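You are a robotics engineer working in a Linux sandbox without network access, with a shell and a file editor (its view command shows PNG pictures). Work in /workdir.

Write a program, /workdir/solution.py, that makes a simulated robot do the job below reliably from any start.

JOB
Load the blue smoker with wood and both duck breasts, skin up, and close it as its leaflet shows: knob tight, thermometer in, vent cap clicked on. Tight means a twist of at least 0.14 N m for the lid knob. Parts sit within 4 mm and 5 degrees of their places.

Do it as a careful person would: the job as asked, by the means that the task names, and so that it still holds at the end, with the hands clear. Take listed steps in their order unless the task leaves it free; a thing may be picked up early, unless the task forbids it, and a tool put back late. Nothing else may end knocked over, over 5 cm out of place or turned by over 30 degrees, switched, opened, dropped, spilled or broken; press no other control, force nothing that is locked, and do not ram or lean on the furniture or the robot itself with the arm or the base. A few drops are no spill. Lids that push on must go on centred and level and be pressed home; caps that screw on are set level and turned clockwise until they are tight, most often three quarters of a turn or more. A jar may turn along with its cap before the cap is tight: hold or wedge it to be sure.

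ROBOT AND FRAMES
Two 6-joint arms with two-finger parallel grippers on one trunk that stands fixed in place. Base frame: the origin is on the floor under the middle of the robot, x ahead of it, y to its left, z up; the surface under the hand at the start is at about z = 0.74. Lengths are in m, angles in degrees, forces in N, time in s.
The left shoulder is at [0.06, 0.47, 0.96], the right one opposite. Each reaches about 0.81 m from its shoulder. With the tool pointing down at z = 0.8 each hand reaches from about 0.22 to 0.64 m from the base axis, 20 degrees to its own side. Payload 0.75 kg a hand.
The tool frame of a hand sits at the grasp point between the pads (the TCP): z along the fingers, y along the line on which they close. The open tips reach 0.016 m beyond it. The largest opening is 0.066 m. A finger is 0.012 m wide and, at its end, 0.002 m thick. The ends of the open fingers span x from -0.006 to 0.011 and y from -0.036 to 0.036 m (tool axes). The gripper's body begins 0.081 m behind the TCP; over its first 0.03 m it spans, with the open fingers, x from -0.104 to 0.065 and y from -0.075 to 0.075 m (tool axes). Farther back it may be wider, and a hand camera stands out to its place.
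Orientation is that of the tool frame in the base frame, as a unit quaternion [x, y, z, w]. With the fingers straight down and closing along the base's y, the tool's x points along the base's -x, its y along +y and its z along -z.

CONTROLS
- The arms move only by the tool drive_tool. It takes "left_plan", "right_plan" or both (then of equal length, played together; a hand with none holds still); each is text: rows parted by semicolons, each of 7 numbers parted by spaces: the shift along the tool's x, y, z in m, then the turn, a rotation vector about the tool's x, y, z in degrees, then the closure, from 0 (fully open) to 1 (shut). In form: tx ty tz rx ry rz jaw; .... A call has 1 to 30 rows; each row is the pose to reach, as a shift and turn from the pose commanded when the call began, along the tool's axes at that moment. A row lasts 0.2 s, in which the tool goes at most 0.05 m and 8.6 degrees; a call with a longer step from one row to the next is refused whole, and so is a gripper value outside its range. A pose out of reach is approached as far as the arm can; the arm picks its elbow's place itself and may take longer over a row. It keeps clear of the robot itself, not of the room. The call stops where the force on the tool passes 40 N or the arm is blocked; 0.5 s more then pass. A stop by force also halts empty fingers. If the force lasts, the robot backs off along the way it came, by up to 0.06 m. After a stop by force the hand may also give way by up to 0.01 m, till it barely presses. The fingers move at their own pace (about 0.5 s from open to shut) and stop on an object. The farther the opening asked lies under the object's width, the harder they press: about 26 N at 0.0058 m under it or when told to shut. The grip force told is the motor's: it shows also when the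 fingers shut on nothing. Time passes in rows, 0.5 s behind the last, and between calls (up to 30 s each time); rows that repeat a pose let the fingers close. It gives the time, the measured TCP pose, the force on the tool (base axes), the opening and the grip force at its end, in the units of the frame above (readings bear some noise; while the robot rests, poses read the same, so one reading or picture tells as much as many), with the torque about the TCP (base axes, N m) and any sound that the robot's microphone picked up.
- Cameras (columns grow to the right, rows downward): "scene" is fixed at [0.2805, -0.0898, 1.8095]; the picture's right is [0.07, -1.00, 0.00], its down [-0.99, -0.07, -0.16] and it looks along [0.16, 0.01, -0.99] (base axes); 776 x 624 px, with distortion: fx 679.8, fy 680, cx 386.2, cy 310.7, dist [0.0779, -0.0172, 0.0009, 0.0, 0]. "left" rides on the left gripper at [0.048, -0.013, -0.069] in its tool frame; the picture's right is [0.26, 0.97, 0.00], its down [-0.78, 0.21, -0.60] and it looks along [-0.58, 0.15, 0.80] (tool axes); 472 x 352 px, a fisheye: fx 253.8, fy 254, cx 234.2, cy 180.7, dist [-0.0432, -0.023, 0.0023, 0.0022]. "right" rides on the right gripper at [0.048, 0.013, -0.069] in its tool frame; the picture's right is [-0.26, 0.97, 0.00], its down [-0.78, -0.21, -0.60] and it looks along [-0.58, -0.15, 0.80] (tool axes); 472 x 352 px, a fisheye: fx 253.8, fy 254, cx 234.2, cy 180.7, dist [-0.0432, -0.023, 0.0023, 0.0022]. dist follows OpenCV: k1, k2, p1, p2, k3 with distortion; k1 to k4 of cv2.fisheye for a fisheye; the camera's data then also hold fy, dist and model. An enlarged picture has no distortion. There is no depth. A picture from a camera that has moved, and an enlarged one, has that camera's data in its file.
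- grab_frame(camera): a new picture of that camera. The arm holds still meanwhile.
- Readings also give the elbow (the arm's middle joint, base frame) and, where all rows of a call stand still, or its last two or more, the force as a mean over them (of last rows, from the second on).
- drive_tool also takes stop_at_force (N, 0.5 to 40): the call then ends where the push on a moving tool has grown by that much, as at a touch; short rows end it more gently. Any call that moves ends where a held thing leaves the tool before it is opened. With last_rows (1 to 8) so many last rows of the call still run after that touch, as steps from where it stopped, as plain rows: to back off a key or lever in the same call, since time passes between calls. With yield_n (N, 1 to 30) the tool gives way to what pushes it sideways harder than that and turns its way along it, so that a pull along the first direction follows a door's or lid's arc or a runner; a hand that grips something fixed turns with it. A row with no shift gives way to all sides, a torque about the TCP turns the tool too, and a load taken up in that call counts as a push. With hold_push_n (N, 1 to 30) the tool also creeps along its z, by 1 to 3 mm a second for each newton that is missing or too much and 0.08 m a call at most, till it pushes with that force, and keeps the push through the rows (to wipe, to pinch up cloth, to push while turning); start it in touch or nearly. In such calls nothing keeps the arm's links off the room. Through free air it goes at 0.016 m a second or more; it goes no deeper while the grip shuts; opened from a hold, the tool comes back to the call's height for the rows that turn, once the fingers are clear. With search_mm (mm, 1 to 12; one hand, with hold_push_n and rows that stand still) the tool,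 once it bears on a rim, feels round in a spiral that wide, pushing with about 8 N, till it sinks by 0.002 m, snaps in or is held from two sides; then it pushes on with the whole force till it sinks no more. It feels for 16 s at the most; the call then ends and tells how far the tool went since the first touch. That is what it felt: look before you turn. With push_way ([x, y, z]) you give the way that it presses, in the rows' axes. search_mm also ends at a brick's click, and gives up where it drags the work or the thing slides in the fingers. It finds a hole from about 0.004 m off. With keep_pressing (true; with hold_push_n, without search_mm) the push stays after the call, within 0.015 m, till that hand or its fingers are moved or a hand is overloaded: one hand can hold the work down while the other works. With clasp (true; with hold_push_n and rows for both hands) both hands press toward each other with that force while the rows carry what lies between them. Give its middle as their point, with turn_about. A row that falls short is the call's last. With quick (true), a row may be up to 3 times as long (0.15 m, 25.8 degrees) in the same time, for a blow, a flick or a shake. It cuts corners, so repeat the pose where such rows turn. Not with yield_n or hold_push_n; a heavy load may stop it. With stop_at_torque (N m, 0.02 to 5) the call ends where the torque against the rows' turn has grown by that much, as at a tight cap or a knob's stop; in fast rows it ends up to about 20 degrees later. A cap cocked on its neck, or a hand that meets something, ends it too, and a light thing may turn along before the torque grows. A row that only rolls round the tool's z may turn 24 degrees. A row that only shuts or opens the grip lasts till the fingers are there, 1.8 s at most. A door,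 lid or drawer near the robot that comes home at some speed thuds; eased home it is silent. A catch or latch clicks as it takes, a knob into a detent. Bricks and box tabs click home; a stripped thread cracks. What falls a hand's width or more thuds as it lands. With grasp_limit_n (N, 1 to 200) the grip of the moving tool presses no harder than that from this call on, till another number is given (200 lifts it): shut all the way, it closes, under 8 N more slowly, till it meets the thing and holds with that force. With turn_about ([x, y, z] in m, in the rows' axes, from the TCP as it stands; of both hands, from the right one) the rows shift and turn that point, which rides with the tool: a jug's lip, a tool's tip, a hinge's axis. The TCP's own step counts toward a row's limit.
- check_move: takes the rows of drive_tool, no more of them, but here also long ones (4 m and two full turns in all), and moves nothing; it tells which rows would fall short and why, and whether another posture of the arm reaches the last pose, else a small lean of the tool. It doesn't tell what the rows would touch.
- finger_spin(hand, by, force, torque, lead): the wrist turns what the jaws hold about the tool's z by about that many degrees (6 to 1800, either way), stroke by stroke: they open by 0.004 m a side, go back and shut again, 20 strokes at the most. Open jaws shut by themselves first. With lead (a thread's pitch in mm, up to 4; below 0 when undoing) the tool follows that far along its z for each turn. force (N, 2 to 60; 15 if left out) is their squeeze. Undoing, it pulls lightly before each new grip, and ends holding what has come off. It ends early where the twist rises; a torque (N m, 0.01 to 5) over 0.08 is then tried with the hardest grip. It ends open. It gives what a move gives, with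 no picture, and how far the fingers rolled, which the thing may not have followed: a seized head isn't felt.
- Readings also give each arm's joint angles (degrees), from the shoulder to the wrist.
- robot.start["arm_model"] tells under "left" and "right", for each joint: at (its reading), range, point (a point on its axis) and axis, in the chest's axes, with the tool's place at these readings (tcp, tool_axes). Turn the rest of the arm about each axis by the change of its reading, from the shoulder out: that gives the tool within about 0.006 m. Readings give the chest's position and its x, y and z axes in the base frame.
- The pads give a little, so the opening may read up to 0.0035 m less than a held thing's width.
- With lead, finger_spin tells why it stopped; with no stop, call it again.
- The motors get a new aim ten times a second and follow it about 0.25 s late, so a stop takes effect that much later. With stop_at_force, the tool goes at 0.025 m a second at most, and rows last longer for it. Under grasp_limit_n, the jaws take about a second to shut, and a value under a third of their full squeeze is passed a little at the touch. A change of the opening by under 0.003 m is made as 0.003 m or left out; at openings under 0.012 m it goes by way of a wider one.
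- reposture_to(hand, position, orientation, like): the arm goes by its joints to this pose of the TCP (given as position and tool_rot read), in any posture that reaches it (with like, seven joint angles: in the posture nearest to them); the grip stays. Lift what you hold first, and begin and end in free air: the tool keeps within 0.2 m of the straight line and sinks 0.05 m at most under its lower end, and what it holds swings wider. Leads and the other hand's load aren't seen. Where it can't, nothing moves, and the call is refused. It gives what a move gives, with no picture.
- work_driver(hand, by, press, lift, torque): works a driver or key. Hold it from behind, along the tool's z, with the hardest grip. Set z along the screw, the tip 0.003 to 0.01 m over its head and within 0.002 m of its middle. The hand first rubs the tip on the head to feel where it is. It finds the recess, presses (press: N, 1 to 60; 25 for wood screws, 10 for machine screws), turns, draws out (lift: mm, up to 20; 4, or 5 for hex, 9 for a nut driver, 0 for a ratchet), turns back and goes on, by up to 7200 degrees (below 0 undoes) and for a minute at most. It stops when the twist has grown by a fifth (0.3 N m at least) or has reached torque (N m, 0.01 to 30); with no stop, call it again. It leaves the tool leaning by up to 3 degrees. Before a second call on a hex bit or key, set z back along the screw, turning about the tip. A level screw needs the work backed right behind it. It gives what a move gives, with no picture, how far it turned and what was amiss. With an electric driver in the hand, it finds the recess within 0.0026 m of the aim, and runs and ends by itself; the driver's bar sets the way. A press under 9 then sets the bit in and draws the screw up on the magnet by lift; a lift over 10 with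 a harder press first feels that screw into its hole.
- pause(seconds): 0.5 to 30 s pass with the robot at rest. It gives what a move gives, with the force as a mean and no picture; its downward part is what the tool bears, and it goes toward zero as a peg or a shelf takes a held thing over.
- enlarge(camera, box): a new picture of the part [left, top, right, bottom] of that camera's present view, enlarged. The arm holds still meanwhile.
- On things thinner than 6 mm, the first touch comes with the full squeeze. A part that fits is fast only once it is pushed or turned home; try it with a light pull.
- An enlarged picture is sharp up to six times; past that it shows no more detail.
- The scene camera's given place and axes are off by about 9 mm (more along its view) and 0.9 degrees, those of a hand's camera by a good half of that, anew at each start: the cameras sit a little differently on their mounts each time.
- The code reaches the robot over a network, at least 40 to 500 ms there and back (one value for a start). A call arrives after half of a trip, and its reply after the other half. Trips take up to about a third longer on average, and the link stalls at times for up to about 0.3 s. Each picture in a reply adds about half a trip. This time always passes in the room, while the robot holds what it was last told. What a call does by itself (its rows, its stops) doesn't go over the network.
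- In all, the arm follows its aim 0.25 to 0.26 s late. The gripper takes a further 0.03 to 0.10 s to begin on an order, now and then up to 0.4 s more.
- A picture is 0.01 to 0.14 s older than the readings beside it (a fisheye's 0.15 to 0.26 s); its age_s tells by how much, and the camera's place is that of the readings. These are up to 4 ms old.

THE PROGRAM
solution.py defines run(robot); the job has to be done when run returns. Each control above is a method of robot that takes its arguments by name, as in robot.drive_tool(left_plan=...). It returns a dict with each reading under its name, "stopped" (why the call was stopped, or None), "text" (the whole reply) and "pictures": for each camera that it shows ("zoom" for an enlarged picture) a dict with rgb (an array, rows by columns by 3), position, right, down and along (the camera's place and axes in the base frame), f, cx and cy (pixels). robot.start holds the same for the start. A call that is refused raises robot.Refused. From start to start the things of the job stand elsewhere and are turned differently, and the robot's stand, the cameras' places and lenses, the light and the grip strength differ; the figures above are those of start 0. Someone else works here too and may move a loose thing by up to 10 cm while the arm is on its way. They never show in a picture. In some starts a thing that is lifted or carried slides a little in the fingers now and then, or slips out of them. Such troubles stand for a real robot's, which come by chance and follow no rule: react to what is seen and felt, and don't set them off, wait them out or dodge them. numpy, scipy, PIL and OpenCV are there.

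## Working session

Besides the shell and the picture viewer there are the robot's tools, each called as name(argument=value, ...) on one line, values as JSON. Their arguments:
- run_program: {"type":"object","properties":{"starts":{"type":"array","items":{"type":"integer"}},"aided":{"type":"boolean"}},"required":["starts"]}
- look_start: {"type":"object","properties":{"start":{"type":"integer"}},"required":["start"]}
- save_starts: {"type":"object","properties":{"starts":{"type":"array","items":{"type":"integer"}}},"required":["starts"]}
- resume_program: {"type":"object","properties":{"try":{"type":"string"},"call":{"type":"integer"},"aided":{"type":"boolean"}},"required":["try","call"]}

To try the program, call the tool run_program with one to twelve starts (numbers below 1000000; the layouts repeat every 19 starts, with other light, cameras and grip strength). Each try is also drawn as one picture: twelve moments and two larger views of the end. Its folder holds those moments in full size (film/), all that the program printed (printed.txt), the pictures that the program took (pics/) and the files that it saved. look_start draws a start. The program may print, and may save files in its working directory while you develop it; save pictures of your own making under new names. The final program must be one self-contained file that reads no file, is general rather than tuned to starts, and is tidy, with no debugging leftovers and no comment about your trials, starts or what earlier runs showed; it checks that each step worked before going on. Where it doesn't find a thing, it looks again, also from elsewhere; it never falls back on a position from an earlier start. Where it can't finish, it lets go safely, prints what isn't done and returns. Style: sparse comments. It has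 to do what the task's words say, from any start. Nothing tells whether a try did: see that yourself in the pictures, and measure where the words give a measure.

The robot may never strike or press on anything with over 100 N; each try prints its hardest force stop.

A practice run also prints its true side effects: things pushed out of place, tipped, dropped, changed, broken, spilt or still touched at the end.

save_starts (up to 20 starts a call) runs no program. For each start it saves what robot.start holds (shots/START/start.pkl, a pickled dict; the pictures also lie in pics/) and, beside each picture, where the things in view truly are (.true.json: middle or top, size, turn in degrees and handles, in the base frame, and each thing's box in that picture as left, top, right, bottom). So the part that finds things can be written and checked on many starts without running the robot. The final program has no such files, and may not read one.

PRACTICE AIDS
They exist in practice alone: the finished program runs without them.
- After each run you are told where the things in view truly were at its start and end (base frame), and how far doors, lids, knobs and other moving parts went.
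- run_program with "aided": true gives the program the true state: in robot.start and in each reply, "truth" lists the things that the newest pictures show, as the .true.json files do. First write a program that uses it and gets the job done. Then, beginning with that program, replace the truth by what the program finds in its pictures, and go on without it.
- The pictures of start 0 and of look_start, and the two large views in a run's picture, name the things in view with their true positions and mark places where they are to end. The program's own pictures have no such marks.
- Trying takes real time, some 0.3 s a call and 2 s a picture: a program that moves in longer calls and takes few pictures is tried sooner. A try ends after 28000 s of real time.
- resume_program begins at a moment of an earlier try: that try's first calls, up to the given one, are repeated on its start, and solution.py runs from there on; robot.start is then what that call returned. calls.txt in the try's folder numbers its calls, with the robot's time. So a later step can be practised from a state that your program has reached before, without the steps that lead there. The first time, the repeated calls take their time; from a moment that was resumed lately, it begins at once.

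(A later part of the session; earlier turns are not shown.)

```bash
cd /workdir; cat src/f_world.py
```

```text
# ---------------------------------------------------------------- the things and how they are seen

WIDE = "guard", "grid", "lid"
MISTAKES = {"block": [flat(0, 0, 90, 0)], "grid": [flat(0, -12, 0, 0), flat(0, 12, 0, 0)]}


class Thing:
    """A thing whose pose is kept relative to what bears it: the table, another thing or an arm."""

    def __init__(self, belief, name):
        self.belief, self.name, self.sort = belief, name, name.split()[0]
        self.kind, self.parent, self.found = KINDS[self.sort], None, False
        belief.put(name, flat(400, 0, 0), [100] * 6)
        self.slot, self.origin, self.last, self.sighting = None, None, None, (np.nan, self.place())
        self.tries, self.misses, self.sought = 0, 0, False
        self.by_feel = self.sort == "duck"  # pale skin hardly shows over steel

    @property
    def blocks(self):
        return [self.name] + (self.parent.blocks if self.parent else [])

    def place(self):
        return self.parent.place() @ self.belief[self.name] if self.parent else self.belief[self.name]

    def known(self):
        return self.found and (not isinstance(self.parent, Thing) or self.parent.known())

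    def rides(self, other):
        return self is other or self.parent is other or (isinstance(self.parent, Thing) and self.parent.rides(other))

    def is_propped(self):
        """Whether it is a wide part that has fallen on other things."""
        return self.sort in WIDE and not (self.parent or self.slot) and self.place()[2, 3] > TABLE + 4

    def wanted(self):
        """The share of edges that confirms it: less if it was missed before and yet had not moved."""
        return max(0.2, self.kind.least - 0.15 - 0.08 * self.misses)

    def lose(self):
        self.last, self.found = self.place(), False

    def attach(self, parent, relative, sd):
        self.parent, self.found = parent, True
        self.belief.put(self.name, relative, sd)

    def rest(self, parent, z, shift, spin):
        """Takes the thing to stand level at a height in its new parent's frame."""
        T = inv(parent.place()) @ self.place() if parent else self.place()
        self.attach(parent, flat(*T[:2, 3], yaw_of(T), z), [shift, shift, 0.3, 0.2, 0.2, spin])


class World:
    def __init__(self, robot):
        self.robot, self.belief = robot, Belief()
        self.things = {name: Thing(self.belief, name) for name in (
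            "lid", "pan", "stand", "thermometer", "cap", "guard", "grid", "board", "duck 1", "duck 2", "knob",
            "block 1", "block 2", "block 3")}
        self.belief.put("scene", np.eye(4), [8, 8, 12, 0.7, 0.7, 0.7])
        self.arms = [Arm(robot, self.belief, name) for name in ("left", "right")]
        self.overview = Shot(robot.start["pictures"]["scene"])
        self.scene_mount = self.overview.T

    def known(self):
        return [thing for thing in self.things.values() if thing.known()]

    def scene_camera(self):
        error = self.belief["scene"]
        return pose(self.scene_mount[:3, 3] + error[:3, 3], error[:3, :3] @ self.scene_mount[:3, :3])

    def fit(self, shot, camera, blocks, subject, edges_at, size, slack=1.0, wanted=0.4):
        """Fits a subject's edges to a picture and takes the result in if enough of them match."""
        shot.T = start = camera()
        T, H = self.belief.slope(lambda: start @ inv(camera()) @ subject.place(), blocks + subject.blocks)
        ray = np.r_[T[:3, 3] - start[:3, 3], 0, 0, 0] * 0.3 / size
        noise = np.diag([0.25] * 3 + [20 / size] * 3) ** 2 + np.outer(ray, ray)
        spread = H @ self.belief.cov @ H.T + slack ** 2 * noise
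        rounds = 4 if np.trace(spread[:3, :3]) > 30 or np.trace(spread[3:, 3:]) > 12 else 2
        step, information, share, count = fit_edges(shot, edges_at, T, spread, rounds)
        good = share > wanted and count > (12 if share > 0.5 else 16)
        trace("  fit", subject.name, "ok" if good else "BAD", round(share, 2), count, step, "sd", np.sqrt(np.diag(spread))) if count or subject.name == self.focus else 0  # DEV
        if good:
            self.belief.absorb(H, spread, step, information)
            shot.T = camera()
        return share if good or (wanted > 1 and count > 12) else 0

    def around(self, thing, shot):
        """What may hide a thing in a picture; a hand's own load is masked instead."""
        near = [other for other in self.known()
                if other is not thing and norm((other.place() - thing.place())[:3, 3]) < 330
                and not (shot.fisheye and isinstance(other.parent, Arm))]
        return [(PLATFORM, pose(6 * EX))] + [(other.kind, other.place()) for other in near]

    def fit_thing(self, shot, camera, blocks, thing, wanted=0.4):
        eye, others, floor = camera()[:3, 3], self.around(thing, shot), thing.kind.lowest(thing.place()) + 1
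        return self.fit(shot, camera, blocks, thing, lambda T: visible_edges(thing.kind, T, eye, others, floor),
                        thing.kind.size[:2].max(), 3 if thing.sort == "duck" else 1, wanted)

    def locate(self, shot, camera, blocks, thing, wanted=0.4, doubts=(0, 4), enough=0.72):
        """Fits a thing as well as can be, trying with more doubt and from the poses it is easily mistaken for."""
        belief, loose = self.belief, isinstance(thing.parent, Arm)
        before = best = belief.save()
        most = 0
        scale = np.array([1, 0.25, 1, 0.3, 1.5, 0.3] if loose else [1, 1, 0, 0, 0, 1])
        for doubt in doubts:
            for mistake in [np.eye(4)] + MISTAKES.get(thing.sort, []) * (thing.parent is None):
                belief.restore(before)
                belief.value[thing.name] = belief[thing.name] @ mistake
                belief.blur(thing.name, doubt * scale)
                if doubt and not loose and len(blocks) > 1:
                    belief.blur(blocks[3], np.multiply(DRIFT, 2))
                share = self.fit_thing(shot, camera, blocks, thing, wanted)
                margin = 0.02 if not (doubt and most) else 0.15 if loose else 0.08
                bar = thing.kind.least + min(0.03 * doubt, 0.11) if doubt and loose else 0
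                if share > max(most + margin, bar):
                    most, best = share, belief.save()
            if most > (0.5 if loose and not doubt else enough):
                break
        belief.restore(best)
        shot.T = camera()
        if most and thing.sort == "thermometer" and not is_tipped(thing.place()):
            self.read_dial(shot, thing, 20 if shot.fisheye else 180)
        return most

    def read_dial(self, shot, thing, limit):
        """Corrects the thermometer's turn about its stem, by less than a limit, from where its needle points."""
        def redness(points):
            return -sample(shot.tones, shot.project(apply(thing.place(), points + 52.8 * EZ))).sum(2)

        radii, across = np.linspace(3, 11.5, 12), np.linspace(-1.5, 1.5, 31)
        axes = np.array([rz(NEEDLE + angle).T for angle in range(360)])
        rays = redness(radii[:, None] * axes[:, None, 0])
        angle = gaussian_filter1d(np.percentile(rays - np.median(rays, 0), 30, axis=1), 2, mode="wrap").argmax()
        strip = redness(radii[:, None, None] * axes[angle, 0] + across[:, None] * axes[angle, 1])
        weight = np.maximum(1e-9, 2 * strip - strip.max(1, keepdims=True) - strip.min(1, keepdims=True))
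        angle = wrap(angle + np.degrees(np.polyfit(radii, weight @ across / weight.sum(1), 1)[0]))
        trace("  dial", round(angle, 1))  # DEV
        if abs(angle) < limit:
            self.belief.value[thing.name] = self.belief[thing.name] @ pose(R=rz(angle))

    def align(self, shot, camera, blocks, things):
        """Fits several things as one, which finds a camera's pose from far off."""
        anchor, eye, parts = things[0], camera()[:3, 3], []
        for thing in things:
            into = inv(anchor.place()) @ thing.place()
            rows = visible_edges(thing.kind, thing.place(), eye, self.around(thing, shot))
            parts.append(np.c_[apply(into, rows[:, :3]), rows[:, 3:6] @ into[:3, :3].T, rows[:, 6:9] @ into[:3, :3].T,
                               rows[:, 9:]][::2])
        return self.fit(shot, camera, blocks, anchor, lambda T: np.vstack(parts), 300, 6, 0.3)

    def in_view(self, shot, thing):
        """The share of a thing's edges that a picture can show."""
        T, eye = thing.place(), shot.T[:3, 3]
        points = apply(T, visible_edges(thing.kind, T, eye, self.around(thing, shot))[:, :3])
        seen = sample(shot.free, np.r_[shot.project(points), [[0, 0]]][None], cv2.INTER_NEAREST).sum()
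        return seen / max(1, len(visible_edges(thing.kind, T, eye, [])))

    def grab(self, camera):
        return Shot(self.robot.grab_frame(camera=camera)["pictures"][camera])

    def fit_fingers(self, shot, arm, wanted):
        return self.fit(shot, arm.camera, arm.blocks + [arm.mount], arm, lambda T: finger_edges(arm.width), 200, 0.5,
                        wanted)

    def calibrate(self, arm):
        """Finds where a hand's camera sits by the fingers, seen against one background after another."""
        shares = {}
        for x, yaw in itertools.product((360, 440, 280), (0, 60, -60)):
            arm.jump(pose([x, 200 * arm.side, 990], rz(yaw) @ DOWN))
            arm.open()
            self.focus = arm.name  # DEV
            shot = self.grab(arm.name)
            shares[shot] = self.fit_fingers(shot, arm, 2)
            if max(shares.values()) > 0.945 - 0.015 * len(shares):
                break
        self.fit_fingers(max(shares, key=shares.get), arm, 0.6)
        arm.calibrated = True

    def look(self, arm, *things):
        """Looks with a hand's camera at what it holds, at these things and at landmarks; returns the shares matched."""
        shot, blocks, shares = self.grab(arm.name), arm.blocks + [arm.mount], {}
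        trace("look", arm.name, "#%d" % mark(shot), "at", arm.place()[:3, 3], "q", arm.q); self.focus = things[0].name if things else None  # DEV
        if not arm.held and arm.width > OPEN - 3:
            self.fit_fingers(shot, arm, 0.6)
        shot.T = arm.camera()
        for finger in finger_solids(arm.width):
            shot.hide(arm.place(), finger, 1.2)
        if arm.held:
            shares[arm.held] = self.locate(shot, arm.camera, blocks, arm.held, 0.3, (0, 2, 5, 11))
            wired = arm.held.sort == "grid"
            for part in arm.held.kind.outlines if wired else arm.held.kind.solids:
                shot.hide(arm.held.place(), part, 1.2 if wired else 2)
        marks = [thing for thing in self.known() if not thing.rides(arm) and self.in_view(shot, thing) > 0.3]
        marks.sort(key=lambda thing: norm(thing.place()[:3, 3] - shot.T[:3, 3]) / thing.kind.size[:2].max() ** 0.5)
        _, H = self.belief.slope(arm.camera, blocks)
        if marks and np.trace((H @ self.belief.cov @ H.T)[3:, 3:]) > 3:
            self.align(shot, arm.camera, blocks, marks)
        for thing in [thing for thing in marks if thing not in things and thing.sort != "duck"][:3]:
            self.fit_thing(shot, arm.camera, blocks, thing, 0.55)
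        doubts = (0,) if arm.held and arm.held.kind.size.max() > 150 else (0, 4)  # a wide load hides too much
        for thing in things:
            shares[thing] = self.locate(shot, arm.camera, blocks, thing, thing.wanted(), doubts,
                                        0.45 if arm.held else 0.72)
        keep(shot)  # DEV
        self.shot = shot
        return shares

    def hide_arms(self, shot):
        for arm in self.arms:
            _, points, _ = chain(arm.side, arm.q)
            for solid in hand_body(round(arm.width)).solids:
                shot.hide(arm.place(), solid, 10)
            for a, b in ((points[1], points[2]), (points[2], points[3])):
                shot.hide(np.eye(4), Solid(np.vstack([end + slab(40, 40, -40, 40).corners for end in (a, b)])), 10)

    def zoom(self, points, margin):
        """An enlarged scene picture around some points."""
        self.overview.T = self.scene_camera()
        pixels = self.overview.project(points)
        low, high = pixels.min(0) - margin * 0.65, pixels.max(0) + margin * 0.65
        grow = np.maximum(0, 110 - (high - low)) / 2
        low, high = np.clip([low - grow, high + grow], 0, self.overview.size)
        if (high - low).min() < 20:
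            return None
        shot = Shot(self.robot.enlarge(camera="scene", box=[int(v) for v in (*low, *high)])["pictures"]["zoom"])
        shot.T = self.scene_camera()
        self.hide_arms(shot)
        trace("zoom", "#%d" % mark(shot)); self.focus = None  # DEV
        return shot

    def look_from_above(self, *things):
        """Fits things on an enlarged scene picture; returns the shares matched."""
        shot = self.zoom(np.vstack([apply(thing.place(), thing.kind.wire) for thing in things]), 25)
        shares = dict.fromkeys(things, 0)
        for thing in things if shot else ():
            arm = isinstance(thing.parent, Arm) and thing.parent
            shares[thing] = self.fit_thing(shot, self.scene_camera, ["scene"], thing, 0.7 if arm else 0.5)
            if arm and thing.sort == "lid" and not shares[thing]:  # it blinds the hand's camera, so the arm may be off
                before = self.belief.save()
                self.belief.blur(arm.blocks[3], [3, 3, 0, 0, 0, 0.5])
                shares[thing] = self.fit_thing(shot, self.scene_camera, ["scene"], thing, 0.8)
                if not shares[thing]:
                    self.belief.restore(before)
        keep(shot)  # DEV
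        return shares

    def layout(self, *without):
        """The bodies around, with their poses, but for some things and what they bear."""
        return [(PLATFORM, np.eye(4))] + [(thing.kind, thing.place()) for thing in self.known()
                                          if not any(thing.rides(other) for other in without)]


def clearance(body, T, layout, far=30):
    return min([far] + [body.gap(T, other, U, far) for other, U in layout])
```

```bash
cd /workdir; cat src/g_survey.py
```

```text
# ---------------------------------------------------------------- finding the things

# Mean and spread of a colour, as tones less those of the table, and what any other colour counts.
COLOURS = {
    "wood": ((0, 0, 0), (0.4, 0.12, 0.045), 0.05),
    "blue": ((-0.17, 0.65, 0.05), (0.4, 0.25, 0.12), 0.02),
    "steel": ((0.2, 0.25, 0.01), (0.3, 0.1, 0.06), 0.05),
    "black": ((-0.25, 0.25, 0), (0.25, 0.12, 0.06), 0.05),
    "rubber": ((-0.95, 0.28, 0), (0.3, 0.15, 0.08), 0.05),
    "red": ((0, -0.35, -0.35), (0.3, 0.22, 0.15), 0.05),
    "skin": ((0.22, 0.08, 0.045), (0.25, 0.11, 0.075), 0.15),
    "cherry": ((0.17, 0, 0.01), (0.11, 0.1, 0.05), 0.35),
    "pale": ((0.18, 0.05, 0.04), (0.4, 0.3, 0.055), 0.05),
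    "flesh": ((-0.1, -0.15, -0.28), (0.3, 0.18, 0.12), 0.05),
}


def patch(x, y, z, a, b):
    return np.array([[x + i * a, y + k * b, z] for i in (-1, 0, 1) for k in (-1, 0, 1)])


AROUND = "wood", np.array([34 * rz(a)[:, 0] for a in range(0, 360, 30)])
PATCHES = {
    "pan": [("blue", patch(0, 0, 60, 52, 87))],
    "lid": [("blue", patch(0, 0, 40, 55, 45)), ("rubber", patch(0, GROMMET, 46, 2, 2))],
    "guard": [("steel", patch(0, 0, 27, 42, 78))], "grid": [("wood", patch(0, 0, 2, 45, 78))],
    "block": [("pale", patch(0, 0, 13, 6, 5)), ("cherry", patch(0, 0, 17, 8, 7)), AROUND],
    "duck": [("skin", patch(0, 0, 24, 30, 8))],
    "knob": [("black", patch(0, 0, 22, 7, 7)), AROUND], "cap": [("red", patch(0, 0, 10, 4, 4))],
    "thermometer": [("steel", patch(0, 0, 48, 7, 7))], "stand": [("wood", patch(6, 0, 40, 1, 16))],
    "board": [("steel", np.vstack([patch(0, 0, 8, 6, 24), patch(0, 0, 8, 134, 27)]))],
}
FLESH_UP = [("flesh", patch(0, 0, 2, 30, 8))]
ROUND = "knob", "cap", "thermometer"
SYMMETRY = {"lid": 360, "stand": 360} | dict.fromkeys(ROUND, 1)
TIPPED = {"block": [ry(90), rx(90)], "cap": [ry(90), ry(180)], "knob": [ry(61), ry(90), ry(180)],
          "thermometer": [ry(68), ry(90), ry(180)], "duck": [ry(180)]}
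PROPPED = [ry(a) for a in (0, -17, 17, -33, 33)] + [rx(-17), rx(17)]
ON_STAND = {"thermometer": flat(-18, 0, 0, 6), "cap": flat(22, 0, 0, 40)}
SURE, LIKELY = 0.33, 0.2  # merits of a place found for a thing
ORIGIN, CELLS, PITCH = np.array([50, -720]), (400, 680), 2


class TopView:
    """A picture redrawn from above on a level plane."""

    def __init__(self, shot, z):
        self.eye, self.z = shot.T[:3, 3], z
        x, y = np.indices(CELLS) * PITCH + ORIGIN[:, None, None]
        pixels = shot.project(np.dstack([x, y, np.full(CELLS, z)]))
        self.free = sample(shot.free, pixels, cv2.INTER_NEAREST) > 0
        self.tones = sample(shot.tones, pixels)
        table = self.free & (abs(x - 375) < 145) & (abs(y + 100) < 330) & (self.tones[..., 1] < -0.12)
        self.tones -= np.median(self.tones[table], 0) if table.any() else 0

    def likeness(self, colour):
        mean, spread, least = COLOURS[colour]
        tones = self.tones - mean
        if colour == "cherry":
            tones[..., 0] -= cv2.resize(median_filter(self.tones[::4, ::4, 0], 9), CELLS[::-1])
        return (least + (1 - least) * np.exp(-0.5 * ((tones / spread) ** 2).sum(2)) * self.free).astype("f4")

    def edge_maps(self):
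        """The strength of edges for eight directions of their normal."""
        gx, gy = np.gradient(self.tones, axis=(0, 1))
        sizes = [norm(gx * np.cos(a) + gy * np.sin(a), axis=2) for a in np.arange(8) * np.pi / 8]
        sizes = [np.maximum(0, sizes[k] - 0.7 * sizes[(k + 4) % 8]) for k in range(8)]
        return [np.where(self.free, cv2.GaussianBlur(cv2.dilate(size / (size + 0.03), np.ones((2, 2))), (0, 0), 0.8),
                         0.2).astype("f4") for size in sizes]

    def cells(self, points):
        points = self.eye + (points - self.eye) * (self.z - self.eye[2]) / (points[:, 2:] - self.eye[2])
        return (points[:, :2] - ORIGIN) / PITCH


def search(shot, sort, z, patches, rest=np.eye(3), area=None):
    """The scores and poses at which a picture looks most like a thing resting at height z, within an area."""
    kind, found = KINDS[sort], []
    patches = FLESH_UP if sort == "duck" and rest[2, 2] < 0 else patches
    view = TopView(shot, z + 0.6 * kind.size[2])
    edges, colours = view.edge_maps(), [view.likeness(colour) for colour, _ in patches]
    half = int(np.clip((view.eye[2] - z) / 16, 20, 60))
    period = 360 if abs(rest[2, 2]) < 0.9 and sort in ROUND else SYMMETRY.get(sort, 180)
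    yaws = np.arange(0, period, np.clip(800 // kind.size[:2].max(), 4, 10))
    tile = np.dstack(np.indices((2 * half, 2 * half))) * PITCH

    def mean_at(maps, cells, weights):
        total = np.zeros((2 * half, 2 * half), "f4")
        for image, (i, k), weight in zip(maps, np.rint(cells).astype(int) - half, weights):
            if min(i, k) >= 0:
                part = image[i:i + 2 * half, k:k + 2 * half]
                total[:part.shape[0], :part.shape[1]] += weight * part
        return total / (np.sum(weights) + 1e-9)

    for x, y in itertools.product(np.arange(190, 700, 2 * half * PITCH), np.arange(-560, 500, 2 * half * PITCH)):
        places = tile + [x, y]
        for yaw in yaws:
            T = kind.lying(rz(yaw) @ rest, *places[half, half], z)
            score = (places[..., 0] < 720) * (area(places, yaw) if area else 1.0)
            for image, (_, points) in zip(colours, patches):
                score = score * mean_at([image] * len(points), view.cells(apply(T, points)), [1] * len(points))
            if score.max() < 0.15:
                continue
            rows = visible_edges(kind, T, view.eye, [])
            points = apply(T, rows[:, :3])
            cells = view.cells(points)
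            tangent = view.cells(points + rows[:, 3:6] @ T[:3, :3].T) - cells
            bins = (np.rint(np.arctan2(tangent[:, 1], tangent[:, 0]) * 8 / np.pi).astype(int) + 4) % 8
            score = np.sqrt(score) * mean_at([edges[k] for k in bins], cells, rows[:, 12])
            for _ in range(4):
                i, k = np.unravel_index(score.argmax(), score.shape)
                found.append((score[i, k], places[i, k], yaw))
                score[max(0, i - 8):i + 9, max(0, k - 8):k + 9] = 0
    best = []
    for score, place, yaw in sorted(found, key=lambda item: -item[0])[:600]:
        if score > 0.15 and all(norm(place - other) > 0.6 * kind.size[:2].min() for _, other, _ in best):
            best.append((score, place, yaw))
    return [(score, kind.lying(rz(yaw) @ rest, *place, z)) for score, place, yaw in best[:4]]


def leaning(kind, T, layout, inset):
    """The pose in which a flat thing let down at T comes to rest on the bodies under it, but for its very rim."""
    steps = [np.arange(inset - size / 2, size / 2 - inset + 1.5, 3) for size in kind.size[:2]]
    points = apply(T, [(x, y, 0) for x, y in itertools.product(*steps)])
    cloud = np.c_[points[:, :2] - T[:2, 3], heights(points, layout)]
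    planes = Solid(np.r_[cloud, np.zeros((1, 3))]).planes
    plane = max(planes[planes[:, 2] > 0.01], key=lambda plane: plane[3] / plane[2])
    tilt = unit(np.cross(EZ, plane[:3])) * np.degrees(np.arccos(plane[2]))
    return pose([*T[:2, 3], -plane[3] / plane[2]], turn(tilt) @ T[:3, :3])


class Survey(World):
    """Keeps track of what stands where on the table."""

    def __init__(self, robot):
        super().__init__(robot)
        self.left_end, self.room, self.tones = -np.inf, None, None
        self.beyond, self.explored = np.full(CELLS, 20.0), False  # the room where the scene camera does not see
        for name, T in ON_STAND.items():
            self.things[name].attach(self.things["stand"], T, [1, 1, 0.3, 0.5, 0.5, 2])

    def rise(self, arm, z=905):
        for _ in range(4):
            with suppress(Stopped):
                if arm.place()[2, 3] < z - 8:
                    arm.go(arm.over(arm.place(), z), 20)

    def park_arms(self):
        for arm in self.arms:
            if not arm.parked:
                self.rise(arm)
                arm.jump(pose([20, arm.side * 200, 1030], rz(-arm.side * 90) @ DOWN))
                arm.parked = True

    def suppose(self, thing, T, camera, blocks, firm):
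        """Puts a thing where a camera seems to show it, as unsure as that camera's pose."""
        relative = inv(camera()) @ T

        def seen():
            eye, there = camera()[:3, 3], camera() @ relative
            position = eye + (there[:3, 3] - eye) * (T[2, 3] - eye[2]) / (there[2, 3] - eye[2])
            return pose(position, rz(yaw_of(there @ inv(T))) @ T[:3, :3])

        shift, spin = 3 + thing.kind.size.max() / 40, 2 + 250 / thing.kind.size.max()
        rise, tilt = (4, 7) if not firm else (0.7, 2) if is_tipped(T) else (0.3, 0.1)
        thing.parent, thing.found = None, True
        self.belief.derive(thing.name, seen, blocks, [shift, shift, rise, tilt, tilt, spin])

    def trail(self, thing, z, reach):
        """Where a lost thing can be: where it was, or within reach where the table has changed since it was seen."""
        tones, then = thing.sighting
        still = norm(cv2.GaussianBlur(self.tones - tones, (0, 0), 1.5), axis=2) < 0.06
        still = cv2.erode(still.astype("u1"), np.ones((int(thing.kind.size[:2].min() * 0.64) | 1,) * 2))

        def area(places, _):
            pixels = self.overview.project(np.dstack([places, np.full(places.shape[:2], z + thing.kind.size[2] / 2)]))
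            way = norm(places - thing.last[:2, 3], axis=2)
            changed = sample(still, pixels, cv2.INTER_NEAREST) == 0
            return (way < 15) | (norm(places - then[:2, 3], axis=2) < 15) | ((way < reach) & changed)

        return area

    def searches(self, thing):
        """Where and how to search for a thing, in order: the height, colours, ways of resting and area."""
        sort, last, board = thing.sort, thing.last, self.things["board"]
        riders = [other for other in self.things.values() if other.parent is thing and other.found]
        plain, upright = PATCHES[sort][:sort not in ("pan", "grid")], [np.eye(3)]
        full = PATCHES[sort] + [(colour, apply(self.belief[other.name], points))
                                for other in riders for colour, points in PATCHES[other.sort]]

        def on_board(places, yaw):
            local = (places - board.place()[:2, 3]) @ board.place()[:2, :2]
            return (abs(local) < [100, 12]).all(2) & (abs(wrap(yaw - yaw_of(board.place()), 180)) < 12)

        if sort == "duck" and board.known() and last is None:
            yield TABLE + board.kind.size[2], full, upright, on_board
        if last is not None:
            z = thing.kind.lowest(last)
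            yield z, plain, upright + TIPPED.get(sort, []), self.trail(thing, z, 140)
        z = TABLE + (thing.slot[3] if thing.slot else 0)
        area = None if last is None else self.trail(thing, z, np.inf)
        yield z, plain if riders and sort != "stand" else full, upright, area
        if last is not None and sort in TIPPED:
            yield z, plain, TIPPED[sort], area

    def candidates(self, thing, shot, z, patches, rests, area):
        """The likely poses of a thing with their scores, the likeliest first."""
        free, usual = shot.free.copy(), -90 if thing.last is None else yaw_of(thing.last)
        for other in self.known():
            if other.sort == thing.sort or not (area or (other.sort, thing.sort) == ("board", "duck")):
                for solid in other.kind.solids:
                    shot.hide(other.place(), solid, 0)
        for wall in PAN_WALLS * (thing.sort == "grid" and self.things["pan"].found):  # its rim looks like the frame
            shot.hide(self.things["pan"].place(), wall, 7)
        places = [place for rest in rests for place in search(shot, thing.sort, z, patches, rest, area)]
        places.sort(key=lambda place: -place[0])
        shot.free = free
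        trace("FIND", thing.name, area and area.__name__, [(round(float(s), 2), T[:2, 3], round(tilt_of(T))) for s, T in places[:6]])  # DEV
        sided = thing.sort in SYMMETRY and not thing.slot and (thing.sort != "stand" or thing.last is None)
        return [(score, T if sided or is_tipped(T) else flat(*T[:2, 3], wrap(yaw_of(T) - usual, 180) + usual, T[2, 3]))
                for score, T in places[:9]]

    def restings(self, thing, T, eye):
        """The poses that a thing appearing at T may have, each with its bearer, if seated, and whether it lies flat."""
        kind, layout = thing.kind, self.layout(thing)
        sight = apply(T, kind.middle) - eye

        def at(z):
            return pose(T[:3, 3] + sight * (z - kind.lowest(T)) / sight[2], T[:3, :3])

        if thing.slot:
            return [(T, None, True)]
        seats = [(self.things[name], flat(0, y, 0, z)) for sort, name, y, z in SLOTS if sort == thing.sort]
        seats += [(self.things["stand"], seat) for sort, seat in ON_STAND.items() if sort == thing.sort]
        seats = [(bearer, bearer.place() @ seat) for bearer, seat in seats if bearer.known() and not is_tipped(T)]
        seated = [(at(U[2, 3]), bearer, True) for bearer, U in seats if norm((at(U[2, 3]) - U)[:2, 3]) < 10]
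        z = kind.lowest(T)
        for _ in range(2):
            z = heights(apply(at(z), [kind.middle]), layout)[0]
        firm, alone = (np.ptp(heights(apply(at(z), kind.middle + scale * (kind.wire - kind.middle)), layout)) < 2
                       for scale in (0.8, 1.15))
        if thing.last is None:
            return [(at(z) if firm else T, None, True)]
        poses = [at(z)] * (thing.sort != "thermometer" or is_tipped(T))  # it cannot stand on its stem
        if not firm and not is_tipped(T) and thing.sort not in ROUND:
            leans = [leaning(kind, at(z / 2 + TABLE / 2 + 5), layout[1:], inset) for inset in (1.5, 8)]
            poses += [U for U in [at(TABLE)] + leans if not is_tipped(U)]
        props = [at(TABLE + height) @ pose(kind.middle - R @ kind.middle, R) for height in (12, 30, 48, 66)
                 for R in PROPPED if thing.sort in WIDE and not alone]
        return (seated + [(U, None, firm) for U in poses]
                + [(U, None, False) for U in props if kind.lowest(U) > TABLE - 10])

    def clashes(self, thing, bearer):
        """Whether a thing would stand inside another one."""
        core = apply(thing.place(), thing.kind.middle + 0.6 * (thing.kind.wire - thing.kind.middle))
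        return any(other.kind.gap_to(apply(inv(other.place()), core), 1) < -5 for other in self.known()
                   if not (other.slot or other.rides(thing) or other is bearer))

    def match(self, thing, T, firm, shot, camera, blocks):
        """Fits a thing from a supposed pose; a wide one that may lean is fitted anew from where that led."""
        before = self.belief.save()
        for _ in range(1 if firm or thing.sort not in WIDE else 2):
            self.belief.restore(before)
            self.suppose(thing, T, camera, blocks, firm)
            share, T = self.locate(shot, camera, blocks, thing, 0.4, doubts=(0,)), thing.place()
            if not share:
                break
        return share

    def find_in(self, thing, shot, camera, blocks, bar):
        """Searches a picture for a thing and checks the likely places, on enlarged pictures if it is the scene's.

        Returns the merit of the best place, which is taken if that passes the bar.
        """
        before, parent, best = self.belief.save(), thing.parent, None
        most, sure, plenty = 0, False, 0.26 if thing.sort in WIDE and thing.last is not None else 0.12
        for how in list(self.searches(thing)):
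            shot.T = camera()
            for score, T in [] if sure else self.candidates(thing, shot, *how):
                if sure and norm((T - best[1])[:2, 3]) > 45:
                    continue
                close = shot if shot.fisheye else self.zoom(apply(T, thing.kind.wire), 30)
                for U, bearer, firm in self.restings(thing, T, camera()[:3, 3]) if close else []:
                    share = self.match(thing, U, firm, close, camera, blocks)
                    share *= min(1, 2 * self.in_view(close, thing)) * (not self.clashes(thing, bearer))
                    stayed = thing.last is not None and norm(between(thing.last, thing.place())[:3]) < 6
                    unmarked = tilt_of(U) > 150 and thing.sort in ROUND
                    share += 0.1 * unmarked + 0.08 * stayed + 0.06 * bool(bearer) - 0.04 * (not firm)
                    trace("   as", round(tilt_of(U)), U[:3, 3], bearer and bearer.name, firm, round(share, 2), "->", thing.place()[:3, 3], round(tilt_of(thing.place())))  # DEV
                    share -= thing.kind.least
                    if share > -0.1 and share + score / 2 > most:
                        most, best = share + score / 2, (self.belief.save(), U, bearer)
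                        sure = share > plenty and most > SURE
                    self.belief.restore(before)
                    thing.parent, thing.found = parent, False
                keep(close)  # DEV
        if most > bar:
            saved, U, bearer = best
            self.belief.restore(saved)
            thing.parent, thing.found, thing.sought, thing.misses = None, True, False, 0
            thing.sighting = self.tones, thing.place()
            if bearer:
                thing.rest(bearer, (inv(bearer.place()) @ U)[2, 3], 1.5, 1.5)
            audit(self, thing, None)  # DEV
        trace("MERIT", thing.name, round(most, 2), bar)  # DEV
        return most

    def look_for(self, thing, view=None, bar=SURE):
        """Searches for a thing from a view, which is an arm and its pose, or else with the scene camera."""
        if view is None:
            return self.find_in(thing, self.overview, self.scene_camera, ["scene"], bar)
        arm, T = view
        arm.jump(T)
        arm.open()
        self.look(arm)
        merit = self.find_in(thing, self.shot, arm.camera, arm.blocks + [arm.mount], bar)
        self.park_arms()
        return merit

    def scan(self, thing):
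        """Searches from many views, the nearest first; if none leaves no doubt, it takes the best."""
        last = (400, 0) if thing.last is None else thing.last[:2, 3]
        views = [(self.arms[y <= 0], pose([x, y, 980], ry(8) @ DOWN))
                 for x in (200, 320, 470) for y in (-400, -200, 0, 200, 380)]
        views = sorted([(arm, T) for arm, T in views if arm.joints_for(T) is not None],
                       key=lambda view: norm(view[1][:2, 3] + [60, 0] - last)) + [None]
        merits = []
        while not thing.found and len(merits) < len(views):
            merits.append(self.look_for(thing, views[len(merits)]))
        if not thing.found and max(merits) > LIKELY:
            self.look_for(thing, views[np.argmax(merits)], LIKELY)
        return thing.found

    def survey(self):
        """Checks the things on the table against a new scene picture and finds those that have gone."""
        self.park_arms()
        shot = self.overview = self.grab("scene")
        shot.T = self.scene_camera()
        self.hide_arms(shot)
        self.tones = np.where(shot.free[..., None], shot.tones, np.nan)
        trace("SURVEY #%d" % mark(shot)); self.focus = None  # DEV
        for thing in self.things.values():
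            if not thing.found and thing.last is not None:
                self.look_for(thing)
        standing = [thing for thing in self.things.values() if not thing.parent and thing.sort != "duck"]
        riding = [thing for thing in self.things.values()
                  if not (thing in standing or thing.slot or thing.sort == "pan")]
        for things in (standing, riding):
            for thing in things:
                if thing.found and self.in_view(shot, thing) > 0.5:
                    if (self.fit_thing(shot, self.scene_camera, ["scene"], thing, 2) > 0.55
                            or self.look_from_above(thing)[thing]):
                        thing.sighting = self.tones, thing.place()
                    else:
                        thing.lose()
                elif thing.found and thing.misses:
                    thing.lose()
            for thing in [thing for thing in things if not thing.found and self.look_for(thing) <= SURE]:
                if not thing.sought and not self.scan(thing):
                    thing.sought = thing.last is not None and thing.sort not in ("pan", "lid")  # it may be covered
                    if not thing.sought:
                        raise Trouble(f"the {thing.sort} is nowhere to be seen")
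        shot.T = self.scene_camera()
        keep(shot)  # DEV
        self.room = self.map_table(shot)

    def explore(self):
        """Maps with a hand's camera the far right of the table, which the scene camera may not show."""
        arm = self.arms[1]
        self.explored = True
        for y in (-520, -400):
            arm.jump(pose([250, y, 1000], ry(8) @ DOWN))
            arm.open()
            self.look(arm)
            self.beyond = self.map_table(self.shot)

    def map_table(self, shot):
        """How far each point of the table is from things that are no part of the job."""
        view = TopView(shot, TABLE)
        for thing in self.known():
            shot.hide(thing.place(), Solid(thing.kind.wire), 12)
            self.left_end = max(self.left_end, apply(thing.place(), thing.kind.wire)[:, 1].max())
        x, y = np.indices(CELLS) * PITCH + ORIGIN[:, None, None]
        unknown = (cv2.erode(TopView(shot, TABLE).free.astype("u1"), np.ones((5, 5))) > 0) & (x > 240) & (x < 640)
        sharp = norm(np.dstack(np.gradient(view.tones, axis=(0, 1))), axis=2) > 0.04
        odd = (view.likeness("wood") < 0.15) & ((view.tones[..., 0] > 0.05) | (view.tones[..., 2] < -0.1))
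        odd = (odd | sharp) & unknown & (y < self.left_end - 35)
        _, clusters = cv2.connectedComponents(cv2.dilate(odd.astype("u1"), np.ones((13, 13))))
        bare = np.ones(CELLS, "u1")
        for k in np.nonzero(np.bincount(clusters[odd]) > 150)[0]:
            cv2.fillConvexPoly(bare, cv2.convexHull(np.argwhere(odd & (clusters == k))[:, ::-1].astype("i4")), 0)
        return np.where(view.free, cv2.distanceTransform(bare, cv2.DIST_L2, 3) * PITCH, self.beyond)

    def room_at(self, points):
        i, k = np.clip((points[:, :2] - ORIGIN) // PITCH, 0, np.subtract(CELLS, 1)).astype(int).T
        return self.room[i, k].min()

    def is_bare(self, points):
        return self.room_at(points) > 40 and points[:, 1].max() < self.left_end - 35
```

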